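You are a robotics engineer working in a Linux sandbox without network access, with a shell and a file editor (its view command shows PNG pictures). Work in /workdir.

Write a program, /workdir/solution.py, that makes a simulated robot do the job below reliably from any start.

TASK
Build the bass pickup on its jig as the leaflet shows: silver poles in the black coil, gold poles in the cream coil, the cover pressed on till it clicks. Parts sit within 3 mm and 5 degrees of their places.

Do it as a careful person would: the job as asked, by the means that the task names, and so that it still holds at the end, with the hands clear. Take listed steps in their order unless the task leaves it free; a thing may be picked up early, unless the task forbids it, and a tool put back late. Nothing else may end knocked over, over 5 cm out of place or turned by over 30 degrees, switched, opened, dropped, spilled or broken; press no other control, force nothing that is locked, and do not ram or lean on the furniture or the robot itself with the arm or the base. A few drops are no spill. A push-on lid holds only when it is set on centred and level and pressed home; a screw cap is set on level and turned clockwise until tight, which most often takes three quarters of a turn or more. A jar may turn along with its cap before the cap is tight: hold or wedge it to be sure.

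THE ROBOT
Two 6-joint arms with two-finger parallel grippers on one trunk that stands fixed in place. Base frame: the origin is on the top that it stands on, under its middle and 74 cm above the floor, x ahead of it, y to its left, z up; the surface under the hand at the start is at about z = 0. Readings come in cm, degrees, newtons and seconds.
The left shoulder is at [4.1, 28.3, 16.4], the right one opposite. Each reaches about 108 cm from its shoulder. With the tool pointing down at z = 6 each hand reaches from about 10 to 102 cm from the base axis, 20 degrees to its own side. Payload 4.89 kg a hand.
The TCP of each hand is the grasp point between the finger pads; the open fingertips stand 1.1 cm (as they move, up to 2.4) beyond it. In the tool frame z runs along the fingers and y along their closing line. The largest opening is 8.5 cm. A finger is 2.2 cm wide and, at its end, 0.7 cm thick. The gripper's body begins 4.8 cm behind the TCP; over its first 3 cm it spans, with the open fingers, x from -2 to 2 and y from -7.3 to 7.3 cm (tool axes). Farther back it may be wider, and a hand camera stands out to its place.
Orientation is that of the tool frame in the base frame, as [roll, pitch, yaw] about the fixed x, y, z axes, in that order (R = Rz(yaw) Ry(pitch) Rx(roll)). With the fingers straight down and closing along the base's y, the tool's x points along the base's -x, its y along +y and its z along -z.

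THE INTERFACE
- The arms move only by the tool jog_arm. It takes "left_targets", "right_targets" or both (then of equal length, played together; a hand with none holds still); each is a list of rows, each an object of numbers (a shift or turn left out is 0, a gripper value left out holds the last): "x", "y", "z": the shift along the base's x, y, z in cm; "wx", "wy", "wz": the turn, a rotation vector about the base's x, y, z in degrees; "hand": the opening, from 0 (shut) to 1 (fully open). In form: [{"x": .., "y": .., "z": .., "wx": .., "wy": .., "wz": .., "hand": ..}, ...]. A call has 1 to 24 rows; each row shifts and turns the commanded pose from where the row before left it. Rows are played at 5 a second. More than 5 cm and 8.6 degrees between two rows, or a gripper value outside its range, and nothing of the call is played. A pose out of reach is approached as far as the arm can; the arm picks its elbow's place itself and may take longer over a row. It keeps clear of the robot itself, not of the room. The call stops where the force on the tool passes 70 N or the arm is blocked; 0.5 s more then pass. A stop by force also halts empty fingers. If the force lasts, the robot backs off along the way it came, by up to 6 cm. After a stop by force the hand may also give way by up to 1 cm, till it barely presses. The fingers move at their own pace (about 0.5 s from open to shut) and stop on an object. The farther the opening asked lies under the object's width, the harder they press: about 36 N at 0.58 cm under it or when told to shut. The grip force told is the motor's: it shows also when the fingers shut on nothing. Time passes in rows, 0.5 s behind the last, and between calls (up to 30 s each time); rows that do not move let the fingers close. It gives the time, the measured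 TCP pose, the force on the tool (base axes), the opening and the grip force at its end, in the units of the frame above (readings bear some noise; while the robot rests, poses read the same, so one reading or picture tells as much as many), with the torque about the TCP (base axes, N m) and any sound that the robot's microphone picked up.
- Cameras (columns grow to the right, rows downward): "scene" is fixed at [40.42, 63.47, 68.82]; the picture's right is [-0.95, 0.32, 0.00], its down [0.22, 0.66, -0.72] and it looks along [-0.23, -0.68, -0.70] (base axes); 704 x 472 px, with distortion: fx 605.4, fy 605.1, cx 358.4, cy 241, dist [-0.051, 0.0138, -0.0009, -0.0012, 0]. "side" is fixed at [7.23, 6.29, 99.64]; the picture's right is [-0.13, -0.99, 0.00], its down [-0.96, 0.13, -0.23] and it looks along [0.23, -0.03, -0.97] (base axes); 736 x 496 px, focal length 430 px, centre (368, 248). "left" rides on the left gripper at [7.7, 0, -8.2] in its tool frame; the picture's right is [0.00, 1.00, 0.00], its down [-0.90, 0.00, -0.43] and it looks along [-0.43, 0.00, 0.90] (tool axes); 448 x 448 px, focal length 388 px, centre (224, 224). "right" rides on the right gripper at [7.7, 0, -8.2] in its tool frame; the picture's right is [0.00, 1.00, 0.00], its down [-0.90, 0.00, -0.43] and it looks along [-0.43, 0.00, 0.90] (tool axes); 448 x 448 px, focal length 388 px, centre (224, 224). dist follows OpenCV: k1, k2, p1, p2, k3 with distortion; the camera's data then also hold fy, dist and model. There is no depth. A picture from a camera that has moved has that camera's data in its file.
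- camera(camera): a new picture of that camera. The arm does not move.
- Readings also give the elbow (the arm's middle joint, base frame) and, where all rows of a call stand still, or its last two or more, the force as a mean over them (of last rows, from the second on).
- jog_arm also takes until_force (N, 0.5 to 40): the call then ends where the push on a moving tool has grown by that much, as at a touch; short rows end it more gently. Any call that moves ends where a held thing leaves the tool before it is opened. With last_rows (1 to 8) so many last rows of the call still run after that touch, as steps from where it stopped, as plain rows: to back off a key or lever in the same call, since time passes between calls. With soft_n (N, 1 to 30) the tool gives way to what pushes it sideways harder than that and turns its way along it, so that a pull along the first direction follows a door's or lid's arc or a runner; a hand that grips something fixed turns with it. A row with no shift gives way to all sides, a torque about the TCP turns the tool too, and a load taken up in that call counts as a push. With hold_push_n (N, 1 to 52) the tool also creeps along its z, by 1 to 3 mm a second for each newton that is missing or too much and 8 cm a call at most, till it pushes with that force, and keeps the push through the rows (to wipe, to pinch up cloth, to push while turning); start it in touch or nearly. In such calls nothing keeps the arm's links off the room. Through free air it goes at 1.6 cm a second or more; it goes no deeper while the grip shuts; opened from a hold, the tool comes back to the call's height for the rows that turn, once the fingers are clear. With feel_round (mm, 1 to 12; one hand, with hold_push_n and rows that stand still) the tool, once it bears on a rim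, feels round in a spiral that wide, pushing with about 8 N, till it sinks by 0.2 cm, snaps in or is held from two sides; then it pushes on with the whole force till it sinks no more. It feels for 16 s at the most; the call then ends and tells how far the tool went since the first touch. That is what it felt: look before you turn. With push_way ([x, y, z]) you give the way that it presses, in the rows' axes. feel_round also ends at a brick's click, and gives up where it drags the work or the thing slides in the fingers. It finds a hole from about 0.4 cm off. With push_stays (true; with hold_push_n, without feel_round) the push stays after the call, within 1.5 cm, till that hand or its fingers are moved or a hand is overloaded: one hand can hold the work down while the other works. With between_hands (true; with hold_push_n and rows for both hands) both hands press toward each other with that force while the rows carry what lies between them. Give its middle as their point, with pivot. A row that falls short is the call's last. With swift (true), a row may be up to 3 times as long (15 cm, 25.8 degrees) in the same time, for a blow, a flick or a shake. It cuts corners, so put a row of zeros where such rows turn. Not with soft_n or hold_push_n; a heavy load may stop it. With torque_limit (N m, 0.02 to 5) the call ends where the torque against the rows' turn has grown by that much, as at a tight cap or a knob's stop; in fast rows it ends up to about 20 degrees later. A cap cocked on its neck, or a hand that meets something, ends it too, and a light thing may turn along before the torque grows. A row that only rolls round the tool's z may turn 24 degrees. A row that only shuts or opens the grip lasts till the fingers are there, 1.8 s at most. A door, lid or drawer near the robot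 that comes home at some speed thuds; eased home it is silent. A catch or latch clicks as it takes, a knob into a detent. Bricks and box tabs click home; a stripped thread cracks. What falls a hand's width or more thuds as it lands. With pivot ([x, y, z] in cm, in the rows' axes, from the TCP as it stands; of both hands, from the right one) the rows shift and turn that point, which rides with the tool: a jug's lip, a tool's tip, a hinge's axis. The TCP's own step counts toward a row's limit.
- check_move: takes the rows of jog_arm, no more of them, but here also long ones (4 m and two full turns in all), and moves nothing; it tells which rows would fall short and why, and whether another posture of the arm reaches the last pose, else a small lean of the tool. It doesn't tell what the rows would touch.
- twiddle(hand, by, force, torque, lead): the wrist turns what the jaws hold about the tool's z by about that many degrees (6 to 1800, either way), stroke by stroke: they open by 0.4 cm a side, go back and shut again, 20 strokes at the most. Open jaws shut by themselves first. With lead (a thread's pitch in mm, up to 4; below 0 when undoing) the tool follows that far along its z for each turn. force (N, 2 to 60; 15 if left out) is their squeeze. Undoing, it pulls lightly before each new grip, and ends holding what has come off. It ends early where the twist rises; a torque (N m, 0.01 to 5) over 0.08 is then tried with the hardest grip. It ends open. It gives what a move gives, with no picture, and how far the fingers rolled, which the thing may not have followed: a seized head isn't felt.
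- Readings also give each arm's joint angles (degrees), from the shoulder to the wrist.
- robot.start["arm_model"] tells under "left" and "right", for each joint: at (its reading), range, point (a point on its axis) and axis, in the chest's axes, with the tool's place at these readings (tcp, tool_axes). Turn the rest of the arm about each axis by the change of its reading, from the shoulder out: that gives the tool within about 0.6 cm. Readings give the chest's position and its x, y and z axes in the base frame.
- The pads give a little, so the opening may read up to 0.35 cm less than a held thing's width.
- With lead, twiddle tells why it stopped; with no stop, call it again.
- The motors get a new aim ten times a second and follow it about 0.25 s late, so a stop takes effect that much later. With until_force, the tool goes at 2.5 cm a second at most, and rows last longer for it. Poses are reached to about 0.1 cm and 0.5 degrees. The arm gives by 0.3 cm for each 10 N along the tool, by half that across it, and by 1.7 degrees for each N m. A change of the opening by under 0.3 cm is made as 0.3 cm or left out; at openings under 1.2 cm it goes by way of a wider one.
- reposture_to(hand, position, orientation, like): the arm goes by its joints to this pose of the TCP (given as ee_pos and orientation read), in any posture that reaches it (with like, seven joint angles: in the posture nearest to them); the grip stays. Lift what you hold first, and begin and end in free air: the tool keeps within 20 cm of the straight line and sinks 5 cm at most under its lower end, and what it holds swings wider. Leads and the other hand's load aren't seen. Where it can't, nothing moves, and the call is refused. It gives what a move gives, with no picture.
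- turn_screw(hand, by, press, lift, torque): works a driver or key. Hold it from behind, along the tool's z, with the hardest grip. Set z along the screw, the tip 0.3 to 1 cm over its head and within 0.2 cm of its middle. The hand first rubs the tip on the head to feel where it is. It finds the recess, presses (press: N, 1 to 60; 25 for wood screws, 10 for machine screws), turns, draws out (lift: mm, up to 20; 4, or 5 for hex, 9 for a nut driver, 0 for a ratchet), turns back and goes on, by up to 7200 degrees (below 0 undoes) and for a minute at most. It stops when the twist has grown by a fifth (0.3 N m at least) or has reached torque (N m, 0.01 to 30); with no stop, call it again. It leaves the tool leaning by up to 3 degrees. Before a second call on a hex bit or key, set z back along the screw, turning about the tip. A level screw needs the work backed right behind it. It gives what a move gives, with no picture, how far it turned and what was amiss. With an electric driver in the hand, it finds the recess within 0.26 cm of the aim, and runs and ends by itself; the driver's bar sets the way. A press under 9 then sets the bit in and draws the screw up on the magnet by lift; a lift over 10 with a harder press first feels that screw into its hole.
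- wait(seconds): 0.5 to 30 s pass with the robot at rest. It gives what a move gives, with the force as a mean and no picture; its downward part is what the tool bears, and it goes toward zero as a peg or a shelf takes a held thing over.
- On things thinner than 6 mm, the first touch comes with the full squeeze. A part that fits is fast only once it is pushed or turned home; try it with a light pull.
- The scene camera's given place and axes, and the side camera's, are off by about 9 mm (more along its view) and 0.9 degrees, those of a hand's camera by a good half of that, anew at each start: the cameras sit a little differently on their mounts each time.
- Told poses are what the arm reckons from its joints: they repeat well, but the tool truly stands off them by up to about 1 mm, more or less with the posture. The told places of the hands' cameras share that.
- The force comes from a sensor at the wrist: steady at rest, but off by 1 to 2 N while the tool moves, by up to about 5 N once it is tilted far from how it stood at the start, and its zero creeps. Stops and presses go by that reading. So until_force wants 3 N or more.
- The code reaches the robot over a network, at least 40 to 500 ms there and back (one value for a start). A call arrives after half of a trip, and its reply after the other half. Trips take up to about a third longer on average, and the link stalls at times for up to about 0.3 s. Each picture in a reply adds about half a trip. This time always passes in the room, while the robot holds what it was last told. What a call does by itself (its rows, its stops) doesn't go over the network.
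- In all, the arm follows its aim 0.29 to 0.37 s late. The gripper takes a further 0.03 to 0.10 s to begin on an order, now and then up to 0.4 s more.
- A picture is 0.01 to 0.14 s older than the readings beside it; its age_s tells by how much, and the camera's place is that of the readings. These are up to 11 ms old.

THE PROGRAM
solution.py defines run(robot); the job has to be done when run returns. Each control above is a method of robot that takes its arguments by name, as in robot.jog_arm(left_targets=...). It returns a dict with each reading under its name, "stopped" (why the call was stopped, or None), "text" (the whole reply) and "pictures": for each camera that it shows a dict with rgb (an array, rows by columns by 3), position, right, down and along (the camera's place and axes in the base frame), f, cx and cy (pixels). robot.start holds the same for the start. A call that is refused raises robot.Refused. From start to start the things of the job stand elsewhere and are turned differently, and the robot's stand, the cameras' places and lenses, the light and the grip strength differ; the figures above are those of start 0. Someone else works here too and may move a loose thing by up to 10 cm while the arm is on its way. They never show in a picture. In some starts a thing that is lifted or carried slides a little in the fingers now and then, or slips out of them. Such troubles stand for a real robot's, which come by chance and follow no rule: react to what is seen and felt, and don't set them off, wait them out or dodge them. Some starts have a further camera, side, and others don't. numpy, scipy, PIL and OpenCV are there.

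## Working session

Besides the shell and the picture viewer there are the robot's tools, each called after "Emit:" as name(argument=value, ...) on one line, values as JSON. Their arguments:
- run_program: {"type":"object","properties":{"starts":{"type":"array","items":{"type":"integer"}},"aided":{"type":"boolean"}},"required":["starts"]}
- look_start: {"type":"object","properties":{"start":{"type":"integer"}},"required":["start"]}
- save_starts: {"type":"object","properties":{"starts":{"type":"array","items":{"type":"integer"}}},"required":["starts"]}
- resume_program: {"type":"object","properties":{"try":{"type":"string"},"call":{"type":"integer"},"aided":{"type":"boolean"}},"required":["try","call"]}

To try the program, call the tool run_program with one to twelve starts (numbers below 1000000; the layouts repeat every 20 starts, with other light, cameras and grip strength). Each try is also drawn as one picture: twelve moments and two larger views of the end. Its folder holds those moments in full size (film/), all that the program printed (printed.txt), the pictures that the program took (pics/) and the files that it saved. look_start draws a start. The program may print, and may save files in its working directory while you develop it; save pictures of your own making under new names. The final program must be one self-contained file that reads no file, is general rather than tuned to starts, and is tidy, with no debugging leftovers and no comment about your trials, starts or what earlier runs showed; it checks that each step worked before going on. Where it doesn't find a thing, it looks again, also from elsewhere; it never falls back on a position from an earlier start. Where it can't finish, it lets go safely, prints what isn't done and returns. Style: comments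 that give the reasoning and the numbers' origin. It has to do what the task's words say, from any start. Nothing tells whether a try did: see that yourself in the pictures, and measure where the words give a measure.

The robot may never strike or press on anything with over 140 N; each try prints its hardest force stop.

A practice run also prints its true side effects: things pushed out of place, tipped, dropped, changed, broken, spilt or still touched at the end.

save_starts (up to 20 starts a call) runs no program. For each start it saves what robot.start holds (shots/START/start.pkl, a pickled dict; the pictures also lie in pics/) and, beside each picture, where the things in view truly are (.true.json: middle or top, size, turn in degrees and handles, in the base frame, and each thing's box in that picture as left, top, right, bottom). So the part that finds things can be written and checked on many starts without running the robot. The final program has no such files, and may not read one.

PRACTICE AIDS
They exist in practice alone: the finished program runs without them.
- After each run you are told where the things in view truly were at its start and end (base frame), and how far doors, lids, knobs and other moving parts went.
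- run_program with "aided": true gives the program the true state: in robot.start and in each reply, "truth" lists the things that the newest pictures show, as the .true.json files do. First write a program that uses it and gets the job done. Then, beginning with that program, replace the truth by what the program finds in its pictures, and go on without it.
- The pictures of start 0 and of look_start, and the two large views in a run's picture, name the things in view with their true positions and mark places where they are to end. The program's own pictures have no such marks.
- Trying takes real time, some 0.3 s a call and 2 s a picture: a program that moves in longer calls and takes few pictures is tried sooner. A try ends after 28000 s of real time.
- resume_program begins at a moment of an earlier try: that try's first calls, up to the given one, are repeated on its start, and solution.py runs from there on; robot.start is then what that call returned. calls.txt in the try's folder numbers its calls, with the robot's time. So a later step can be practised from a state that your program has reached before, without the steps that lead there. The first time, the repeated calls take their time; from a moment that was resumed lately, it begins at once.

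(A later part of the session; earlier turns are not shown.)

```bash
cd /workdir; cat src/e_hand.py src/f_bench.py
```

```text
# ---------------------------------------------------------------- the arms

class Unfinished(Exception):
    """The job can't go on; the text says why."""


class Setback(Exception):
    """Something went wrong that a fresh look and another try may put right."""


FULL_GAP = 8.5
FINGERS_DOWN = np.diag([-1.0, 1.0, -1.0, 1.0])  # at yaw 0 the camera is on the robot's side
CAMERA_AT, CAMERA_ALONG = np.array([7.7, 0.0, -8.1]), np.array([-0.43, 0.0, 0.90])
# From the arm model: the wrist is this far behind the TCP, and this far inside the arm's plane.
WRIST_BACK, WRIST_ASIDE = 24.2, 13.4
AHEAD, AWAY = 20, 130  # swings for parking: clear of the work, and clear of the bench round the arm's own base
PARKING_HEIGHT = 34    # the fingertips are then 6 cm over the leaflet
BEAR = 0.3             # commanded this far into the work, the hand bears on it with about 8 N


def tool_pose(position, yaw, lean=0.0):
    """Fingers down; a positive lean swings them away from the camera, which then looks flatter."""
    return pose(*position, yaw, -lean) @ FINGERS_DOWN


def viewpoint(target, distance, yaw, lean):
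    """The tool's pose from which the camera looks at the target. A lean of -25 looks straight down."""
    turn = tool_pose([0, 0, 0], yaw, lean)
    return tool_pose(np.asarray(target) - carry(turn, CAMERA_AT + distance * CAMERA_ALONG), yaw, lean)


def backed_off(tool, distance):
    return tool @ pose(z=-distance)


@functools.lru_cache
def hand_skin(gap):
    """The hand's outside in the tool frame: fingers, knuckles, body, camera and the block opposite it."""
    fingers = finger_boxes(gap)
    body = [box(1.2, 6.4 + gap / 9, -8.5, -5.5), box(3.8, 4.0, -22, -7.8),
            box(1.8, 1.5, -11, -7.5, (8.4, 0)), box(1.0, 1.5, -11, -7, (-4.3, 0))]
    return np.vstack([skin(fingers[:4], 0.6), skin(fingers[4:] + body, 2.0)])


class Hand:
    """One arm with its gripper and camera."""

    def __init__(self, robot, side):
        self.robot, self.side = robot, side
        self.outward = 1 if side == "left" else -1
        self.base = np.array(robot.start["arm_model"][side]["point"][0][:2])
        self.heard = ""
        self.read(robot.start)
        self.lens = Lens(robot.camera(camera=side)["pictures"][side], self.tool)
        self.aim = self.tool                # the commanded pose, which rows start from
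        self.thing, self.held = None, None  # what it holds, and that thing's pose in the tool frame

    def read(self, reply):
        self.reply = reply
        roll, pitch, yaw = reply[self.side + "_orientation"]
        self.tool = pose(*reply[self.side + "_ee_pos"], yaw, pitch, roll)
        self.gap = reply[self.side + "_finger_gap"]
        self.force = np.array(reply[self.side + "_force"])
        self.heard += str(reply.get("heard", ""))

    @property
    def outside(self):
        """Points all over the hand and what it holds, in the tool frame."""
        points = hand_skin(round(self.gap, 1))
        return np.vstack([points, carry(self.held, self.thing.shape.skin)]) if self.thing else points

    # ------------------------------------------------------------ the arm's posture

    def heading(self, tool):
        """Where the arm points for this pose of the tool."""
        x, y = backed_off(tool, WRIST_BACK)[:2, 3] - self.base
        return np.degrees(np.arctan2(y, x) + self.outward * np.arcsin(min(WRIST_ASIDE / np.hypot(x, y), 1)))

    def twist(self, tool):
        """About the last joint's angle for this pose; its range is +-175 degrees."""
        return wrap(yaw_of(tool @ FINGERS_DOWN) - self.heading(tool))

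    def wrist(self, tool):
        """The middles of the wrist's three housings, each about 5 cm in radius."""
        across = pose(yaw=self.heading(tool))[:3, 1]
        back = np.cross(across, tool[:3, 2])
        last = backed_off(tool, WRIST_BACK)[:3, 3]
        first = last + 10 * back / np.linalg.norm(back)
        return np.array([last, first, first + self.outward * WRIST_ASIDE * across])

    def suits(self, tool):
        """Whether the last joint has room, and the wrist stays off the arm's upper link and the bench."""
        wrist = self.wrist(tool)
        return abs(self.twist(tool)) < 160 and np.linalg.norm(wrist[0, :2] - self.base) > 24.5 and wrist[:, 2].min() > 12

    def parking(self, swing):
        """High up, with the arm swung this far outward from straight ahead."""
        angle = np.radians(swing) - np.arcsin(WRIST_ASIDE / 42)
        x, y = self.base + 42 * np.array([np.cos(angle), self.outward * np.sin(angle)])
        return tool_pose([x, y, PARKING_HEIGHT], swing * self.outward)

    @property
    def swing(self):
        """How far out the arm is parked, or None if it isn't."""
        swing = self.outward * self.heading(self.aim)
        parked = swing > AHEAD - 2 and np.linalg.norm((self.parking(swing) - self.aim)[:3, 3]) < 2
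        return swing if parked else None

    # ------------------------------------------------------------ moving

    def rows(self, path, step, turn):
        """(row, pose) pairs from the commanded pose along the path; yaw and lean change evenly."""
        rows, last = [], self.aim
        for goal in path:
            start = last
            yaws = np.array([self.heading(T) + self.twist(T) for T in (start, goal)])
            leans = [step_of(pose(yaw=-yaw) @ T @ FINGERS_DOWN)[3:] for T, yaw in zip((start, goal), yaws)]
            angle = abs(yaws[1] - yaws[0]) + np.degrees(np.linalg.norm(leans[1] - leans[0]))
            n = int(np.ceil(max(np.linalg.norm(goal[:3, 3] - start[:3, 3]) / step, angle / turn) - 1e-3))
            for k in range(1, n + 1):
                mix = np.array([1 - k / n, k / n])
                T = pose(*mix @ [start[:3, 3], goal[:3, 3]], mix @ yaws)
                T = T @ nudge(np.r_[0, 0, 0, mix @ leans]) @ FINGERS_DOWN
                # The robot takes rows to two decimals; following suit keeps the errors from adding up.
                change = np.r_[T[:3, 3] - last[:3, 3], np.degrees(step_of(T @ inv(last))[3:])].round(2)
                T[:3, 3] = last[:3, 3] + change[:3]
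                T[:3, :3] = Rotation.from_rotvec(change[3:], degrees=True).as_matrix() @ last[:3, :3]
                rows.append((dict(zip(("x", "y", "z", "wx", "wy", "wz"), change.tolist())), T))
                last = T
        return rows

    def can_follow(self, path):
        rows = [row for row, _ in self.rows(path, 18.0, 45.0)]
        if not 0 < len(rows) <= 24:
            return not rows
        return "every row is in reach" in self.robot.check_move(**{self.side + "_targets": rows})["text"]

    def jog(self, rows, **options):
        """Plays the rows. Returns why the arm stopped early, or None."""
        for first in range(0, len(rows), 24):
            batch = rows[first:first + 24]
            self.read(self.robot.jog_arm(**{self.side + "_targets": [row for row, _ in batch]}, **options))
            self.aim, stopped = batch[-1][1], self.reply["stopped"]
            off = np.linalg.norm((self.aim - self.tool)[:3, 3])
            # With nothing pushing on it, the tool is within 0.1 cm of where it is commanded to.
            if stopped or off > 0.2 and np.linalg.norm(self.force) < 3:
                self.aim = self.tool
            if off > 1.5 and "feel_round" not in options:
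                stopped = stopped or "it fell short"
            if self.thing and (self.gap < 0.25 or "left the tool" in str(stopped)):
                raise Setback(f"the {self.lose().name} slipped out")
            if stopped:
                return stopped
        return None

    def move(self, *path, step=4.0, gap=None):
        # A still row at the end lets the arm settle: a picture is up to 0.14 s older than its pose.
        rows = self.rows(path, min(step, 2.5) if self.thing else step, 8.0)
        rows.append(({}, rows[-1][1] if rows else self.aim))
        if gap is not None:
            rows[0][0]["hand"] = gap / FULL_GAP
        stopped = self.jog(rows)
        if stopped:
            raise Setback(f"the {self.side} arm stopped: {stopped}")

    def swing_to(self, swing):
        if abs(swing - self.swing) > 2:
            self.move(*map(self.parking, np.linspace(self.swing, swing, 7)))

    def probe(self, shift):
        """Creeps along the shift until it touches with 5 N. Returns whether it did."""
        start = self.aim
        rows = self.rows([shifted(start, shift)], 0.2, 8.0)
        stopped = rows and self.jog(rows + [({}, rows[-1][1])], until_force=5)
        if stopped and "row's line" in stopped:
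            self.aim = shifted(start, shift * ((self.tool - start)[:3, 3] @ shift) / (shift @ shift))
        return bool(stopped)

    def lower(self, height):
        """Goes straight down until it bears on something, or the TCP is at this height.

        A touch backs off by a varying amount. So the arm, which gives 0.3 cm for 10 N, is then
        commanded a little further: that reads the true height, and takes a part over a chamfer.
        """
        for _ in range(4):
            if self.aim[2, 3] < height + 0.05 or not self.probe((height - self.aim[2, 3]) * UP):
                break
            self.move(raised(self.aim, -BEAR))
            if self.tool[2, 3] - self.aim[2, 3] > BEAR / 2:
                break

    def ease(self):
        """Takes the push off."""
        self.move(raised(self.aim, self.tool[2, 3] - self.aim[2, 3] + 0.05))

    def feel(self):
        """Feels 3 mm round for the opening under what the hand holds, and pushes it in."""
        if not self.jog([({}, self.aim)] * 2, hold_push_n=8, feel_round=3, push_way=[0, 0, -1]):
            # The search ran out with its push still on. Off the work, the tool shows where it is commanded to.
            self.aim = self.tool
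            self.move(raised(self.aim, 0.5))
            self.aim = self.tool

    # ------------------------------------------------------------ fingers and camera

    def set_gap(self, gap):
        self.jog([({"hand": min(gap / FULL_GAP, 1.0)}, self.aim)])

    def lose(self):
        thing, self.thing = self.thing, None
        thing.pose = self.tool @ self.held
        return thing

    def let_go(self, spare):
        """Opens by so much and draws back along the fingers."""
        if self.thing:
            self.lose()
        self.set_gap(self.gap + spare)
        self.move(backed_off(self.aim, 1.5), backed_off(self.aim, 4.5), step=1.0)

    def look(self):
        return View(self.robot.camera(camera=self.side)["pictures"][self.side], self.lens, self.tool, self.gap)


# ---------------------------------------------------------------- what is on the bench


class Bench:
    """The two hands, and every thing's place as last seen."""

    def __init__(self, robot):
        self.hands = [Hand(robot, "left"), Hand(robot, "right")]
        self.tall = [Thing("mast", MAST, pose())]  # things that paths must go round
        self.built = []                            # the jig and the parts on it
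        self.loose = []
        self.failed_grips = []                     # tool poses that are better not tried again
        self.working = self.hands[0]               # the hand that the other has last made way for

    @property
    def jig(self):
        return self.built[0]

    def solids(self, near, *left_out):
        return [thing.solid for thing in self.built + self.loose
                if thing not in left_out and apart(thing.pose, near) < 20]

    def on_the_work(self, thing):
        return thing.pose[2, 3] > JIG_TOP and self.jig.covers(thing.middle, 0)

    def other(self, hand):
        return self.hands[1 - self.hands.index(hand)]

    # ------------------------------------------------------------ getting about

    def room_from_tall(self, hand, tool, points):
        """check_move keeps the wrist off the mast, which is part of the robot, but not off the leaflet."""
        tall = [thing.solid for thing in self.tall]
        return min(distance_to(carry(tool, points), tall), distance_to(hand.wrist(tool), tall[1:]) - 6)

    def route(self, hand, goal, *onward):
        """A path over everything low and round everything tall that the arm can follow, or None."""
        points = hand.outside
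        # The finished pickup is 4.8 cm tall.
        height = max([4.8] + [thing.outside[:, 2].max() for thing in self.loose]) + 1.2
        first, last = (raised(T, max(0, height - carry(T, points)[:, 2].min())) for T in (hand.aim, goal))
        # Between x = 21 and 32 the hand can spin freely: its camera stands out by 10 cm.
        free_first, free_last = (pose(x=np.clip(T[0, 3], 21, 32) - T[0, 3]) @ T for T in (first, last))
        middle = [pose(28 - T[0, 3], -T[1, 3]) @ T for T in (first, last)]
        # Leaving or entering a tight place is fine; the way between must be no tighter.
        least = min([2.0] + [self.room_from_tall(hand, T, points) - 0.3 for T in (hand.aim, goal)])
        for between in [], [free_first, free_last], [free_first, *middle, free_last]:
            path = [first, *between, last, goal]
            if (all(self.room_from_tall(hand, T, points) >= least for _, T in hand.rows(path, 2.0, 12.0))
                    and hand.can_follow([*path, *onward])):
                return path
        return None

    def park(self, hand):
        if hand.swing is None:
            hand.move(*self.route(hand, hand.parking(AHEAD)) or [raised(hand.aim, 10), hand.parking(AHEAD)])

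    def make_way(self, hand, goal):
        """Parks the other arm, right round where the goal is near its base, and brings this one back."""
        self.working, other = hand, self.other(hand)
        self.park(other)
        if np.linalg.norm(goal[:2, 3] - other.base) < 32:
            other.swing_to(AWAY)
        if hand.swing:
            hand.swing_to(AHEAD)

    # ------------------------------------------------------------ looking

    def views_from(self, hand, places, most=None):
        """Pictures from those of the places that the open hand can get to."""
        views = []
        for place in places:
            if len(views) != most and self.room_from_tall(hand, place, hand_skin(FULL_GAP)) > 1.5:
                self.make_way(hand, place)
                if hand.gap < FULL_GAP - 0.5:
                    hand.set_gap(FULL_GAP)
                path = self.route(hand, place)
                if path:
                    hand.move(*path)
                    views.append(hand.look())
        return views

    def wide_views(self, hand, shift=0.0):
        """Four pictures from 32 cm up, 37 cm square, that overlap by half."""
        return self.views_from(hand, [viewpoint([x + shift, (y + shift) * hand.outward, 0], 32, 0, -22)
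                                      for x, y in [(38, 27), (20, 27), (38, 9), (22, 4)]])

    def rear_view(self, hand, shift=0.0):
        """The strip beside the mast, seen from in front."""
        return self.views_from(hand, [viewpoint([6, (15 + shift) * hand.outward, 0], 32, -170 * hand.outward, -5)])

    def locate_jig(self, hand, views):
        """The jig's rough pose, from one picture, the likeliest first: they don't yet agree with each other."""
        for shift in 0.0, 4.0, -4.0:
            for view in reversed(self.wide_views(hand, shift) if shift else views):
                jig = find_jig(view, (5, 45, -25, 30))
                if jig is not None:
                    return jig
        raise Unfinished("the jig wasn't found")

    def calibrate(self, hand, wide_views):
        """Finds the jig, and from views all round it how this hand's camera sits and tints."""
        rough = self.jig.pose if self.built else self.locate_jig(hand, wide_views)
        for distance in 19.5, 23.0:
            # Turning the hand shows a sideways error of the mount, leaning it an error in depth.
            turns = [(90, 15), (0, -15), (-90, 15), (-90, -25), (-175, 0)]
            views = self.views_from(hand, [viewpoint(carry(rough, 2 * UP), distance, yaw * hand.outward, lean)
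                                           for yaw, lean in turns])
            jig, quality = find_mount(hand.lens, views, rough)
            if quality > 0.8 and len(views) > 3:
                break
        else:
            raise Unfinished(f"the {hand.side} camera's pictures of the jig don't agree")
        # Only views from other places can tell a roll of the camera from a turn of the jig.
        jig, quality = fit(JIG, jig, views + wide_views, JIG_LEEWAY, reach=10, lens=hand.lens)
        note("mount", hand.side, round(quality, 2), step_of(hand.lens.error), step_of(jig))
        # Under white light the jig's wood has 1.27 times its green in red and 0.69 in blue.
        hand.lens.balance = np.array([1.27, 1.0, 0.69]) / colour_at(carry(jig, JIG.spots), views + wide_views)
        # The jig's y is made to point to its lettered side, whose brightness varies the more.
        strips = [carry(jig, grid(np.arange(-3, 3, 0.05), s * np.array([2.8, 3.0, 3.2]), 0.9)) for s in SIGNS]
        busy = [np.mean([view.sample(view.project(strip)[None])[0, :, 1].std() for view in views]) for strip in strips]
        self.built = [Thing("jig", JIG, jig @ pose(yaw=180 * np.argmax(busy)))]

    @property
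    def area(self):
        """This station's part of the bench. The next one's small parts, some much like poles, begin 36 cm to the left."""
        y = self.jig.pose[1, 3]
        return -6, 56, y - 44, y + 35

    def get_ready(self):
        # The hands may start just behind the leaflet's top, which is yet to be found: they rise and pass over it.
        for hand in self.hands:
            hand.move(raised(hand.aim, max(0, PARKING_HEIGHT - hand.aim[2, 3])))
            self.park(hand)
        views = []
        for hand in self.hands:
            wide = self.wide_views(hand)
            self.calibrate(hand, wide)
            views += wide + self.rear_view(hand)
        self.tall += filter(None, [find_leaflet(views, (-6, 60, -40, 40))])
        self.take_stock(views, self.area)

    def take_stock(self, views, area, missed=None):
        """Finds the loose parts in the area anew; the missed one also if it has fallen over."""
        x0, x1, y0, y1 = area
        old = [thing for thing in self.loose if thing.shape not in (RACK, PLATE_REST, MAGNET_REST)
               and x0 + 2 < thing.pose[0, 3] < x1 - 2 and y0 + 2 < thing.pose[1, 3] < y1 - 2]
        self.loose = [thing for thing in self.loose if thing not in old]
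        bases, found = [Thing("arm base", ARM_BASE, pose(*hand.base)) for hand in self.hands], []

        def known():
            return self.tall + bases + self.built + self.loose + found

        if all(thing.shape is not PLATE for thing in known()):  # it mostly leans on another part
            found += filter(None, [find_askew("plate", PLATE, views, area, known())])
        found += [thing for thing in find_upright(views, area, known())
                  if thing.shape is not POLE or thing.pose[1, 3] < self.area[3]]
        if missed and missed.shape is POLE:
            found += find_strayed_poles(views, area, known())
        elif missed and all(thing.name != missed.name for thing in known()):
            found += filter(None, [find_askew(missed.name, missed.shape, views, area, known())])
        for thing in found:
            for before in old:
                if before.shape is thing.shape and before.lying == thing.lying and apart(before.pose, thing.pose) < 0.5:
                    thing.tries, thing.seen_close = before.tries, before.seen_close
                    thing.name = before.name if before.seen_close else thing.name
            if thing.shape is MAGNET and thing.pose[2, 3] == REST_TOP:
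                self.loose.append(Thing("magnet rest", MAGNET_REST, raised(thing.pose, -REST_TOP)))
        self.loose += found
        note("stock", [(t.name, t.pose[:3, 3].round(1).tolist(), round(tilt_of(t.pose))) for t in found])

    def survey(self, missed, shift):
        views = [view for hand in self.hands for view in self.wide_views(hand, shift) + self.rear_view(hand, shift)]
        self.take_stock(views, self.area, missed)

    def look_round(self, T, missed=None):
        """Takes stock within 14 cm of this place, from three sides: further than a thing gets moved."""
        views = []
        for hand in self.working, self.other(self.working):
            places = [viewpoint([*T[:2, 3], 0], 30, yaw * hand.outward, lean)
                      for lean in (-12, 5) for yaw in (80, -20, -110, -170)]
            views += self.views_from(hand, filter(hand.suits, places), 3 - len(views))
            if len(views) >= 2:
                return self.take_stock(views, around(T, 14), missed)
```

```bash
cd /workdir; cat src/g_handling.py
```

```text
# ---------------------------------------------------------------- picking up and putting down

LIFT = 6.0                # parts are lifted this far: the finished pickup is 4.75 cm tall
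SPARE, TIGHT = 1.2, 0.55  # the fingers open this much wider than the part, with room and without
POLE_TIP = 1.45           # the fingertips' height on a pole: a third of it is between the pads

# A way to take a thing: how unwelcome it is, the tool's pose in the thing's frame, the width that is
# gripped, and where the part goes next: to its "seat", the "other hand", or a better place on the "bench".
Grip = collections.namedtuple("Grip", "cost pose width goal")


def grip_at(tip, yaw, lean, width):
    """The tool's pose that has the middle of the fingertips at this point."""
    return backed_off(tool_pose(tip, yaw, lean), tip_reach(width))


def upright_grips(step):
    """Off-centre, leaning and high grips cost more; the worst only serve to get a part out of a tight spot."""
    if step.shape is POLE:
        return [Grip(0.012 * abs(lean), grip_at([0, 0, step.tip], yaw, lean, step.width), step.width,
                     "seat" if abs(lean) < 30 else "bench")
                for yaw in range(0, 360, 15) for lean in (0, 12, -12, 24, -24, 34, -34)]
    grips = []
    for yaw, x, lean, rise in itertools.product((0, 180), range(-3, 4), (0, 10, -10, 20, -20, 32, -32, -45), (0, 0.6)):
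        if step.tip + rise < step.top - 0.25:
            # Leaning lowers a corner of the 2.2 cm wide fingertip, so the tip is raised by as much.
            tip = [x, 0, step.tip + rise + 1.1 * abs(np.sin(np.radians(lean)))]
            direct = abs(x) <= 2 and abs(lean) <= 20
            cost = 0.1 * abs(x) + 0.03 * abs(lean) + rise + (not direct)
            grips.append(Grip(cost, grip_at(tip, yaw, lean, step.width), step.width, "seat" if direct else "bench"))
    return grips


def lying_grips(thing):
    """Grips for a part on its side. They are set out in a frame in its middle, with z up and x along it."""
    _, width, height = thing.shape.size
    if thing.shape is not POLE:
        lie = pose(z=height / 2, roll=-90 * np.sign(thing.pose[2, 1]))
        return [Grip(0.1 * abs(x) + 0.03 * abs(lean), lie @ grip_at([x, 0, max(width / 2 - 1.2, -0.2)], yaw, lean, height),
                     height, "bench") for yaw in (0, 180) for x in range(-3, 4) for lean in (0, 15, -15)]
    # A pole is taken with a corner of the pads. Square across and just short of its middle, that leaves an end
    # free for the other hand. One that has rolled against something is first fetched from there at any angle.
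    grips = []
    for yaw, corner, lean in itertools.product(range(0, 360, 5), SIGNS, (0, 15, 30)):
        sine, cosine = abs(pose(yaw=yaw)[[1, 0], 0])
        width, square = POLE_WIDTH * cosine + height * sine, yaw % 180 == 0 and corner > 0 and lean < 30
        tool = grip_at([-0.1 if square else 0.3 * corner, 0, -0.3], 0, -lean * corner, width) @ pose(x=1.1 * corner)
        grips.append(Grip(0.01 * lean + (0 if square else 1.5 + sine * cosine / 2),
                          pose(z=height / 2, roll=-90) @ pose(yaw=90 + yaw) @ tool, width, "other hand" if square else "bench"))
    return grips


def room_for(bench, tool, points, thing):
    """How far the points stay from other things, here and on the way in along the fingers and out upward."""
    swept = np.vstack([carry(T, points) for T in (tool, backed_off(tool, 3), backed_off(tool, LIFT), raised(tool, 3))])
    # The tall things are known less exactly.
    return min(distance_to(swept, bench.solids(tool, thing)), distance_to(swept, [tall.solid for tall in bench.tall]) - 0.5)


def plan_grip(bench, thing, grips):
    """The hand, the grip, the opening to come with and the path to over the thing; or None."""
    options, middle = {hand: [] for hand in bench.hands}, thing.outside.mean(0, keepdims=True)
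    for grip in grips:
        tool = thing.pose @ grip.pose
        hands = [hand for hand in bench.hands if hand.suits(tool)]
        if not hands or carry(tool, hand_skin(grip.width))[:, 2].min() < 0.03:
            continue
        if hidden(middle, carry(tool, CAMERA_AT), [tall.solid for tall in bench.tall]):
            continue
        for spare in SPARE, TIGHT:
            room = room_for(bench, tool, hand_skin(grip.width + spare), thing)
            if room > 0:
                cost = grip.cost + (SPARE - spare) / 2 - min(room, 0.6)
                cost += sum(abs(tool - T).max() < 0.4 for T in bench.failed_grips)
                for hand in hands:
                    # The far arm has to reach round the mast and the near arm's base.
                    bias = abs(hand.twist(tool)) / 1500 - 0.006 * hand.outward * tool[1, 3]
                    options[hand].append((cost + bias, grip, grip.width + spare))
                break
    for choices in options.values():
        choices.sort(key=lambda option: option[0])
    for hand in sorted(filter(options.get, options), key=lambda hand: options[hand][0][0]):
        bench.make_way(hand, thing.pose)
        for _, grip, gap in options[hand][:40]:
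            tool = thing.pose @ grip.pose
            path = bench.route(hand, backed_off(tool, LIFT), tool)
            if path:
                note("plan", hand.side, thing.name, thing.pose[:3, 3].round(1), "tilt %.0f cost %.2f" % (tilt_of(thing.pose), _), "lean %.0f" % (180 - tilt_of(tool)), round(gap - grip.width, 1), grip.goal, round(grip.width, 2))
                return hand, grip, gap, path
    note("no plan", thing.name, thing.pose[:3, 3].round(1), [len(o) for o in options.values()])
    return None


def see_close(bench, hand, thing, enough):
    """Measures a loose thing from just above, and returns the picture."""
    view, solids = hand.look(), bench.solids(thing.pose, thing) + [tall.solid for tall in bench.tall]
    if thing.views:
        T, _ = fit(thing.shape, thing.pose, thing.views + [view], FREE, solids)
        quality = fit(thing.shape, T, [view], FREE / 20, solids, reach=3)[1]
    elif thing.lying:
        bars = find_bars([view], around(thing.middle, 2.5), thing.pose[2, 3] - POLE_WIDTH / 2)
        T, quality = (bars[0].pose, 1) if bars else (thing.pose, 0)
        T = T if T[:3, 2] @ thing.pose[:3, 2] > 0 else T @ about_middle(POLE, pose(pitch=180))
    else:
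        T, quality = fit_close(thing.shape, thing.pose, [view], FLAT, solids)
    note("close", thing.name, name_by_colour(thing.shape, T, [view], solids), round(quality, 2), step_of(inv(thing.pose) @ T), colour_at(carry(T, thing.shape.spots), [view], solids).round(2))
    if quality < enough:
        raise Setback(f"the {thing.name} isn't where it was")
    thing.pose = T
    return view


def pick_up(bench, wanted, thing, hand, grip, gap, path):
    """Lifts the thing. False where, from close by, it isn't the wanted part or needs another plan."""
    planned = thing.pose
    hand.move(*path, gap=gap)
    bench.failed_grips.append(planned @ grip.pose)  # until it has worked
    view = see_close(bench, hand, thing, 0.7)
    if not thing.lying:
        name = name_by_colour(thing.shape, thing.pose, [view])
        if not name:
            raise Setback(f"what looked like the {wanted} is something else")
        thing.name, thing.seen_close = name, True
    if not thing.lying and thing.name != wanted or apart(thing.pose, planned) > 0.8:
        bench.failed_grips.pop()
        return False
    tool = thing.pose @ grip.pose
    hand.move(backed_off(tool, 2.5))
    if hand.probe(2.5 * tool[:3, 2]):
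        raise Setback(f"the fingers touched something beside the {thing.name}")
    if not thing.lying:  # it may have been moved while the fingers came down
        planned = thing.pose
        see_close(bench, hand, thing, 0.55)
        if apart(thing.pose, planned) > 0.5:
            raise Setback(f"the {thing.name} has moved")
    hand.set_gap(0)
    note("gap", hand.gap, grip.width)
    # The pads give by up to 0.35 cm, and a pole that is taken at an angle may turn square between them.
    if not (POLE_WIDTH if thing.shape is POLE else grip.width) - 0.4 < hand.gap < grip.width + 0.3:
        raise Setback(f"the fingers missed the {thing.name}")
    # The jaws centre and square the part; they leave its place along and up the pads as it was.
    held, middle = inv(grip.pose), [0, 0, thing.shape.size[2] / 2]
    shift = carry(inv(hand.tool) @ thing.pose, middle) - carry(held, middle)
    hand.thing, hand.held = thing, shifted(held, shift * [1, 0, 1])
    bench.loose.remove(thing)
    bench.failed_grips.pop()
    hand.move(raised(tool, 1.0), raised(tool, LIFT), step=1.5)
    return True


def hand_over(bench, giver):
    """Passes a pole that was picked up lying to the other hand, which takes it by its free end."""
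    taker, pole = bench.other(giver), giver.thing
    if giver.held[0, 2] > 0:  # its two ends are alike, so the free one can be called its top
        giver.held = giver.held @ pose(z=pole.shape.size[2], roll=180)
    # The hands meet in a V over the middle of the bench, each with its camera on the outside.
    give = tool_pose([32, 0, 12], -90 * giver.outward, 45)
    outside = giver.held[2, :2]
    grip = grip_at([0, 0, POLE_TIP], np.degrees(np.arctan2(-outside[1], -outside[0])), 0, POLE_WIDTH)
    take = give @ giver.held @ grip
    for hand, goal in (giver, give), (taker, backed_off(take, 5)):
        if hand.swing:
            hand.swing_to(AHEAD)
        path = bench.route(hand, goal)
        if not path:
            raise Setback("the hands can't meet")
        hand.move(*path, gap=POLE_WIDTH + SPARE if hand is taker else None)
    taker.move(backed_off(take, 2))
    taker.probe(2 * take[:3, 2])
    taker.set_gap(0)
    note("taken", taker.gap, taker.force, step_of(inv(take) @ taker.tool))
    if abs(taker.gap - POLE_WIDTH) > 0.3:
        taker.let_go(SPARE)
        raise Setback("the other hand missed the pole")
    taker.thing, taker.held = pole, inv(taker.tool) @ giver.tool @ giver.held
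    giver.let_go(SPARE)
    return taker


def put_down(bench, hand):
    """Sets what the hand holds on a free spot nearby, if it can upright or so nearly that it rights itself."""
    upright = inv(hand.held)
    axis = np.cross(upright[:3, 2], -UP)
    lean = 180 - tilt_of(upright)
    # The hand can lean by 50 degrees. A pole must stand, the others fall on their faces from 60 degrees or more.
    # Failing that, the part is laid down as it was taken, where there is more room to take it again.
    tilts = [0, lean] if lean < 50 else [90] if hand.thing.shape is POLE else [45, 90]
    points = np.vstack([hand_skin(round(hand.gap + SPARE, 1)), hand.outside])
    spots = sorted(grid(range(18, 42, 3), range(-30, 31, 3), 0), key=lambda spot: np.linalg.norm(spot[:2] - hand.tool[:2, 3]))
    for tilt in tilts:
        turned = nudge(np.r_[0, 0, 0, np.radians(tilt) * axis / (np.linalg.norm(axis) + 1e-9)]) @ upright
        lowest = carry(turned, points)[:, 2].min()
        if carry(turned @ hand.held, hand.thing.shape.skin)[:, 2].min() - lowest > 0.6 and tilt < tilts[-1]:
            continue  # the hand would touch down long before the part
        first = yaw_of(hand.tool @ FINGERS_DOWN) - yaw_of(turned @ FINGERS_DOWN)
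        tools = (pose(*spot - lowest * UP, first + yaw) @ turned for spot in spots for yaw in (0, 60, -60, 120, -120, 180))
        roomy = (tool for tool in tools if hand.suits(tool) and room_for(bench, tool, points, hand.thing) > 2.0)
        for tool in itertools.islice(roomy, 25):
            bench.make_way(hand, tool)
            path = bench.route(hand, raised(tool, 1.2), tool)
            if path:
                note("put down", hand.thing.name, tilt, lean, tool[:3, 3].round(1))
                hand.move(*path)
                hand.probe(-1.4 * UP)
                return hand.let_go(SPARE)
    raise Unfinished(f"there is no room to put the {hand.thing.name} down")


def get_clear(bench, hand):
    """After a setback: empties the hand and lifts it off the work."""
    if hand.thing:
        hand.move(raised(hand.aim, 3), step=1.0)
        put_down(bench, hand)
    elif carry(hand.tool, hand.outside)[:, 2].min() < LIFT:
        hand.let_go(0.5)
```

```bash
cd /workdir; cat src/h_job.py; cat dev/debug.py dev/final.sh dev/build.sh dev/sum.py
```

```text
# ---------------------------------------------------------------- the job

# One step of the leaflet.
#   base, seat:      the index of the built thing that takes the part, and the part's place on that
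#   width, tip, top: the part is gripped across this width, with the fingertips this high on a side that ends at top
#   mouth, floor:    how far over the seat the part can first catch on something, and the fingers
#   slack:           a part that bears on something within this of its depth is in, one that is higher has caught
Step = collections.namedtuple("Step", "name shape base seat width tip top mouth floor slack")

STEPS = [
    # The plate is too thin to pinch off the bench, so it is taken by its two rails.
    Step("plate", PLATE, 0, pose(z=JIG_TOP), 4.5, 0.28, RAIL_TOP, JIG_PIN_TOP - JIG_TOP, 0, 0.3),
    # The magnet lies between stops that are 0.24 cm high.
    Step("magnet", MAGNET, 1, pose(z=PLATE_TOP), 1.2, 0.18, 0.6, 0.24, 0, 0.13),
    Step("black coil", COIL, 1, pose(y=ROW_Y, z=RAIL_TOP), 2.3, 0.15, 1.3, PLATE_PIN_TOP - RAIL_TOP, 0, 0.3),
    # No finger fits between the coils: the second is held by its top, started on its pins and let go.
    Step("cream coil", COIL, 1, pose(y=-ROW_Y, z=RAIL_TOP), 2.3, 0.9, 1.3, 1.3, 1.3, 0.15),
    # A pole stands on the plate, 1.9 cm under the coil's top, where the fingers must stop.
    *(Step(name, POLE, base, pose(x=x, z=PLATE_TOP - RAIL_TOP), POLE_WIDTH, POLE_TIP, 2.2, 1.9, 1.9, 0.3)
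      for name, base in (("silver pole", 3), ("gold pole", 4)) for x in HOLES_X),
    # The cover first bears on its catches, 0.17 cm over home.
    Step("cover", COVER, 1, pose(z=PLATE_TOP), 5.38, 1.0, 2.15, 2.2, 0, 0.4),
]

BUILT = np.array([0.3, 0.3, 0.002, 1e-4, 1e-4, 0.02])  # leeway of a part that sits in its seat


def choose(bench, step):
    """The loose thing to try next. From afar a pole's colour can deceive, so any pole may be worth a close look."""
    for shift in 0.0, 4.0, None:
        things = [thing for thing in bench.loose if thing.tries < 5
                  and (thing.name == step.name or thing.shape is step.shape is POLE and not thing.seen_close)]
        if things:
            # One that has fallen onto the work goes first: it is in the others' way.
            return min(things, key=lambda thing: (thing.tries // 2, thing.name != step.name,
                                                  not bench.on_the_work(thing), thing.lying))
        if shift is not None:
            bench.survey(step, shift)
    raise Unfinished(f"no {step.name} was found that can be taken")


def see_held(hand, view):
    """Measures how the part sits in the fingers.

    One picture tells little about depth, so the part is taken to be as deep in the fingers as before,
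    unless the picture agrees clearly better with its having slid down and swung between the pads.
    """
    thing, guess = hand.thing, hand.tool @ hand.held
    # Only the larger parts have enough edges to tell a shift along the pads from one in depth.
    along = 0.03 if thing.shape in (POLE, MAGNET) else 0.3
    T, quality = fit_close(thing.shape, guess, [view], np.array([along, 0.3, 0.01, 0.03, 0.005, 0.03]), reach=4)
    note("held", round(quality, 2), step_of(inv(guess) @ T))
    if thing.shape is not POLE:  # the holes behind a pole look too much like its rims to tell a slide by
        pads = hand.tool @ pose(z=1.5)
        fits = [fit(thing.shape, raised(pads @ pose(pitch=swing) @ inv(pads) @ guess, -drop), [view],
                    np.array([along, 0.3, 1.0, 0.03, 0.2, 0.03]), reach=6)
                for drop in (0, 0.3, 0.6, 0.9) for swing in (0, 8, -8, 16, -16)]
        slid, slid_quality = max(fits, key=lambda result: result[1])
        change = abs(step_of(inv(guess) @ slid))
        if slid_quality > quality + 0.1 and (change[:3].max() > 0.2 or change[4] > np.radians(4)):
            T, quality = slid, slid_quality
            note("slid", round(quality, 2), step_of(inv(guess) @ T))
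    if quality < 0.5:
        raise Setback(f"the {thing.name} has shifted in the fingers")
    thing.pose, hand.held = T, inv(hand.tool) @ T


def see_seat(bench, step, view, thing):
    """The seat's pose in this picture: the jig is measured first, then the part that bears the seat."""
    jig, quality = fit(JIG, bench.jig.pose, [view], JIG_LEEWAY,
                       [other.solid for other in bench.built[1:] + [thing]], reach=6)
    note("jig", round(quality, 2), step_of(inv(bench.jig.pose) @ jig))
    if quality > 0.6:
        shift = jig @ inv(bench.jig.pose)
        for other in bench.built:
            other.pose = shift @ other.pose
    base = bench.built[step.base]
    if step.base:
        solids = [other.solid for other in bench.built[1:] + [thing] if other is not base]
        T, quality = fit(base.shape, base.pose, [view], BUILT, solids, reach=4)
        note("base", round(quality, 2), step_of(inv(base.pose) @ T))
        if quality > 0.6:
            base.pose = T
    return base.pose @ step.seat


def line_up(bench, step, hand, turn, hover):
    """Lines the part up over its seat by sight. Returns the tool's pose with the part home."""
    for _ in range(3):
        view = hand.look()
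        see_held(hand, view)
        seat = see_seat(bench, step, view, hand.thing) @ turn
        home = seat @ inv(hand.held)
        error = step_of(inv(seat) @ hand.thing.pose)
        note("error", error)
        # Part and seat are seen in one picture, so so small a rest can be made up blind.
        if np.linalg.norm(error[:2]) < 0.25 and np.linalg.norm(error[3:]) < 0.03:
            break
        hand.move(raised(home, hover))
    return home


def press_to_click(hand, most):
    """Pushes down, 7 N harder each time, until the cover clicks or the push has grown by `most`."""
    unloaded = hand.force[2]
    for _ in range(6):
        if "snap" in hand.heard or hand.force[2] - unloaded > most:
            break
        hand.move(raised(hand.aim, -0.2))
        note("press", hand.force, hand.tool[2, 3].round(2), hand.heard)


def set_in(bench, step, hand):
    """Carries the part over its seat, lines it up there and sets it in by touch."""
    seat, hover = bench.built[step.base].pose @ step.seat, step.mouth + 0.7
    # Every part fits either way round; a pole's frame is turned so that the fingers close across the coil.
    if step.shape is POLE:
        hand.held = hand.held @ pose(yaw=yaw_of(inv(hand.held) @ FINGERS_DOWN))
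    for turn in sorted((pose(), pose(yaw=180)), key=lambda T: abs(hand.twist(seat @ T @ inv(hand.held)))):
        tool = raised(seat @ turn @ inv(hand.held), hover)
        bench.make_way(hand, tool)
        path = bench.route(hand, raised(tool, max(0, LIFT - seat[2, 3] - hover)), tool)
        if path:
            break
    else:
        raise Setback(f"the {step.name} can't be brought to the jig in this grip")
    hand.move(*path)
    if hand.probe((tool - hand.aim)[:3, 3]):
        raise Setback(f"something is in the {step.name}'s way")
    hand.heard = ""
    for _ in range(2):
        home = line_up(bench, step, hand, turn, hover)
        fingertips = carry(inv(hand.held), np.vstack([corners_of(pad) for pad in finger_boxes(step.width)[:2]]))
        depth = home[2, 3] + max(0, step.floor - fingertips[:, 2].min())
        hand.move(raised(home, hover))
        hand.lower(depth - 0.5)
        note("set", round(hand.tool[2, 3] - depth, 2), "let go", round(depth - home[2, 3], 2), hand.force)
        if hand.tool[2, 3] > depth + step.slack:
            hand.feel()
            hand.lower(depth - 0.5)
            note("felt", round(hand.tool[2, 3] - depth, 2), hand.force, step_of(inv(home) @ hand.tool))
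        if hand.tool[2, 3] < depth + step.slack:
            if step.shape is COVER:
                press_to_click(hand, 20)  # harder, and it slides in the fingers
            hand.ease()
            return hand.let_go(TIGHT)
        hand.move(raised(hand.aim, home[2, 3] + hover - hand.tool[2, 3]), raised(home, hover), step=1.0)
    raise Setback(f"the {step.name} doesn't go in")


def bear_on(bench, hand, shape, seat):
    """Bears with the shut fingertips on the middle of a part in its seat. Returns how high over home it is."""
    tools = [seat @ grip_at([0, 0, shape.size[2]], yaw, 0, 0) for yaw in (0, 180)]
    tool = min(tools, key=lambda tool: abs(hand.twist(tool)))
    path = bench.route(hand, raised(tool, 1.5), tool)
    if not path:
        raise Setback("the fingertips can't get to the seat")
    hand.move(*path, gap=0)
    hand.lower(tool[2, 3] - 0.8)
    note("bear", round(hand.tool[2, 3] - tool[2, 3], 2), hand.force)
    return hand.tool[2, 3] - tool[2, 3]


def is_seated(bench, step, hand, thing):
    """Whether the part that has left the hand sits in its seat."""
    hand.set_gap(FULL_GAP)
    views = [hand.look()]
    thing.pose = bench.built[step.base].pose @ step.seat
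    thing.pose = seat = see_seat(bench, step, views[0], thing)
    solids = [other.solid for other in bench.built]
    if step.shape is POLE:
        leeway = np.array([0.02, 0.02, 1.0, 1e-4, 1e-4, 1e-4])  # the hole leaves it only its height to differ in
    else:
        leeway = FREE
        views += bench.views_from(hand, [viewpoint(seat[:3, 3], 19, yaw * hand.outward, 0) for yaw in (0, 30, -30)], 1)
    T, quality = fit_close(step.shape, seat, views, leeway, solids)
    corners = corners_of(step.shape.boxes[0])
    off = abs(carry(T, corners) - carry(seat, corners)).max(0)
    there = quality > 0.6 and off[:2].max() < 0.3 and name_by_colour(step.shape, T, views, solids)
    note("seated?", step.name, there, round(quality, 2), off.round(2), step_of(inv(seat) @ T))
    if step.shape is COVER:
        if "snap" not in hand.heard and there and off[2] < 0.6:
            bear_on(bench, hand, COVER, seat)
            press_to_click(hand, 32)  # 40 N in all; a push fit takes up to 30
            hand.move(raised(hand.aim, 5))
        return "snap" in hand.heard
    if step.shape is POLE:
        # The rim of an empty hole fits the model too, but 0.2 cm lower. In doubt, touch has to tell.
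        if quality > 0.7 and off[2] < 0.1:
            return True
        height = bear_on(bench, hand, POLE, seat)
        hand.move(raised(hand.aim, 5))
        return -0.24 < height < 0.16  # the coil's top is 0.3 cm lower, and all touches read about 0.06 low
    thing.pose, _ = fit(step.shape, seat, views[:1], BUILT, solids, reach=4)
    return there and off[2] < 0.22  # the lowest thing to catch on is a magnet's stop


def attempt(bench, step, thing):
    """Tries to bring the thing to its seat, or to where it is easier to take. False if it was left alone."""
    plan = plan_grip(bench, thing, lying_grips(thing) if thing.lying else upright_grips(step))
    thing.tries += 1 if plan else 2
    if not plan or not pick_up(bench, step.name, thing, *plan):
        return False
    hand, grip = plan[:2]
    if grip.goal == "seat":
        set_in(bench, step, hand)
    else:
        put_down(bench, hand_over(bench, hand) if grip.goal == "other hand" else hand)
    return True


def went_in(bench, step, thing):
    """Sees what came of an attempt: whether the part sits in its seat, or else where it is now."""
    for hand in bench.hands:
        get_clear(bench, hand)
    near_seat = thing not in bench.loose and apart(thing.pose, bench.built[step.base].pose @ step.seat) < 3
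    if near_seat and is_seated(bench, step, bench.working, thing):
        return True
    bench.look_round(thing.pose, step)
    return False


def do_step(bench, step):
    thing = None
    for _ in range(24):
        try:
            if thing and went_in(bench, step, thing):
                return bench.built.append(thing)
            thing = None
            thing = choose(bench, step)
            if not attempt(bench, step, thing):
                thing = None
        except Setback as setback:
            print(f"Setback: {setback}.")
            note("SETBACK", setback)
    raise Unfinished(f"the {step.name} couldn't be put in place")


def run(robot):
    bench = Bench(robot)
    try:
        bench.get_ready()
        plates = [thing.pose for thing in bench.loose if thing.shape is PLATE]
        for step in STEPS:
            note("=====", step.name)
            do_step(bench, step)
            if plates:
                bench.look_round(plates.pop())  # the plate may have hidden other things
        print("The pickup is built and its cover has clicked.")
    except (Unfinished, Setback, robot.Refused) as reason:
        undone = dict.fromkeys(step.name for step in STEPS[max(len(bench.built) - 1, 0):])
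        print(f"Stopped: {reason}. Not done: {', '.join(undone)}.")
    for hand in bench.hands:
        try:
            get_clear(bench, hand)
            bench.park(hand)
        except (Unfinished, Setback, robot.Refused) as reason:
            print(f"The {hand.side} hand isn't clear: {reason}.")


# ======================= development only
import pickle, time
_log = open("notes.txt", "w")
_shots = []
def note(*a):
    out = []
    for x in a:
        if isinstance(x, np.ndarray) and x.shape == (6,):
            x = "[%.2f %.2f %.2f | %.1f %.1f %.1f]" % (*x[:3], *np.degrees(x[3:]))
        out.append(str(x))
    print("#%d" % (len(_shots) - 1), *out, file=_log, flush=True)
_look = Hand.look
def _look2(self):
    r = self.robot.camera(camera=self.side)
    v = View(r["pictures"][self.side], self.lens, self.tool, self.gap)
    v.number = len(_shots)
    _shots.append(dict(side=self.side, pic=r["pictures"][self.side], tool=self.tool, gap=self.gap, truth=r.get("truth"), lens=self.lens, fits=[]))
    return v
Hand.look = _look2
_fit = fit
def fit(shape, guess, views, leeway, solids=(), reach=10, lens=None):
    T, q = _fit(shape, guess, views, leeway, solids, reach, lens)
    if not lens and len(_shots[views[-1].number]["fits"]) < 12:
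        name = [k for k, s in globals().items() if s is shape][0]
        _shots[views[-1].number]["fits"].append(dict(shape=name, guess=guess, T=T, q=q, leeway=leeway, solids=list(solids)))
    return T, q
_run = run
def run(robot):
    try:
        _run(robot)
    except Unfinished as e:
        print("UNFINISHED", e)
    finally:
        for s in _shots:
            s["lens"] = dict(vars(s["lens"]))
        pickle.dump(_shots, open("shots.pkl", "wb"))
        print("pictures", len(_shots), "cpu", round(time.process_time()))

_calls = open("moves.txt", "w")
_jog = Hand.jog
def _jog2(self, rows, **o):
    want = rows[-1][1]
    try:
        r = _jog(self, rows, **o)
    except Setback:
        print("#%d SLIP" % (len(_shots) - 1), self.tool[:3, 3].round(2), self.gap, self.reply["stopped"], self.reply.get("heard"), file=_calls, flush=True)
        raise
    d = self.tool[:3, 3] - want[:3, 3]
    print("#%d t%.1f" % (len(_shots) - 1, self.reply["t"]), self.side[0], len(rows), o, "at", self.tool[:3, 3].round(2), "yaw %.0f tw %.0f/%.0f" % (yaw_of(self.tool @ FINGERS_DOWN), self.twist(self.tool), self.reply[self.side + "_joint angles"][6]), "off", d.round(2), np.degrees(step_of(self.tool @ inv(want))[3:]).round(1), "gap", self.gap, "F", self.force, r and r[:200], [l for l in self.reply["text"].split("\n") if any(k in l for k in ("sound", "click", "short", "thud", "heard"))], file=_calls, flush=True)
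    return r
Hand.jog = _jog2
def _can(self, path):
    rows = [row for row, _ in self.rows(path, 18.0, 45.0)]
    if not 0 < len(rows) <= 24: return not rows
    t = self.robot.check_move(**{self.side + "_targets": rows})["text"]
    ok = "every row is in reach" in t
    if not ok: print("CHECK", self.side, len(rows), path[-1][:3, 3].round(1), "yaw %.0f tilt %.0f tw %.0f" % (yaw_of(path[-1] @ FINGERS_DOWN), tilt_of(path[-1] @ FINGERS_DOWN), self.twist(path[-1])), t[:500].replace("\n", " "), file=_calls, flush=True)
    return ok
Hand.can_follow = _can

# watchdog
_count = [0]
_read = Hand.read
def _read2(self, reply):
    _count[0] += 1
    if _count[0] > WATCHDOG: raise RuntimeError("watchdog")
    _read(self, reply)
Hand.read = _read2
WATCHDOG = 1300
_checks = [0]
_can1 = Hand.can_follow
def _can2(self, path):
    _checks[0] += 1
    if _checks[0] > 1500: raise RuntimeError("watchdog checks")
    return _can1(self, path)
Hand.can_follow = _can2
#!/bin/bash
# the final file: the source without its note(...) lines
cd /workdir; cat src/*.py | grep -v '^ *note(' > solution.py; python3 -m py_compile solution.py; grep -n "note" solution.py; awk 'length>120{print FILENAME": "FNR": "length}' solution.py; python3 -m pyflakes solution.py 2>/dev/null; wc -l solution.py
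#!/bin/bash
cd /workdir; cat src/*.py "$@" > solution.py; cat src/*.py > dev/sol.py; python3 -m py_compile solution.py
# summary of the notes of a batch: anything out of the ordinary
import sys,glob,re
for p in sorted(glob.glob('/workdir/runs/'+sys.argv[1]+'_*/notes.txt')):
    out=[];step=''
    for l in open(p):
        w=l.split()
        if len(w)<2: continue
        if w[1]=='=====': step=' '.join(w[2:])
        odd=(w[1] in('SETBACK','felt','bear','slid','no','put','askew') and not (w[1]=='askew' and not step)) or (w[1]=='mount' and float(w[3])<0.9) \
            or (w[1]=='seated?' and (' False' in l or ' None' in l) and 'pole' not in l) or (w[1] in('held','jig') and float(w[2])<0.62)
        if odd: out.append('   '+step[:12]+' '+l.strip()[:110])
    print(p.split('/')[-2]); print('\n'.join(out[:int(sys.argv[2]) if len(sys.argv)>2 else 14])) if out else 0
```

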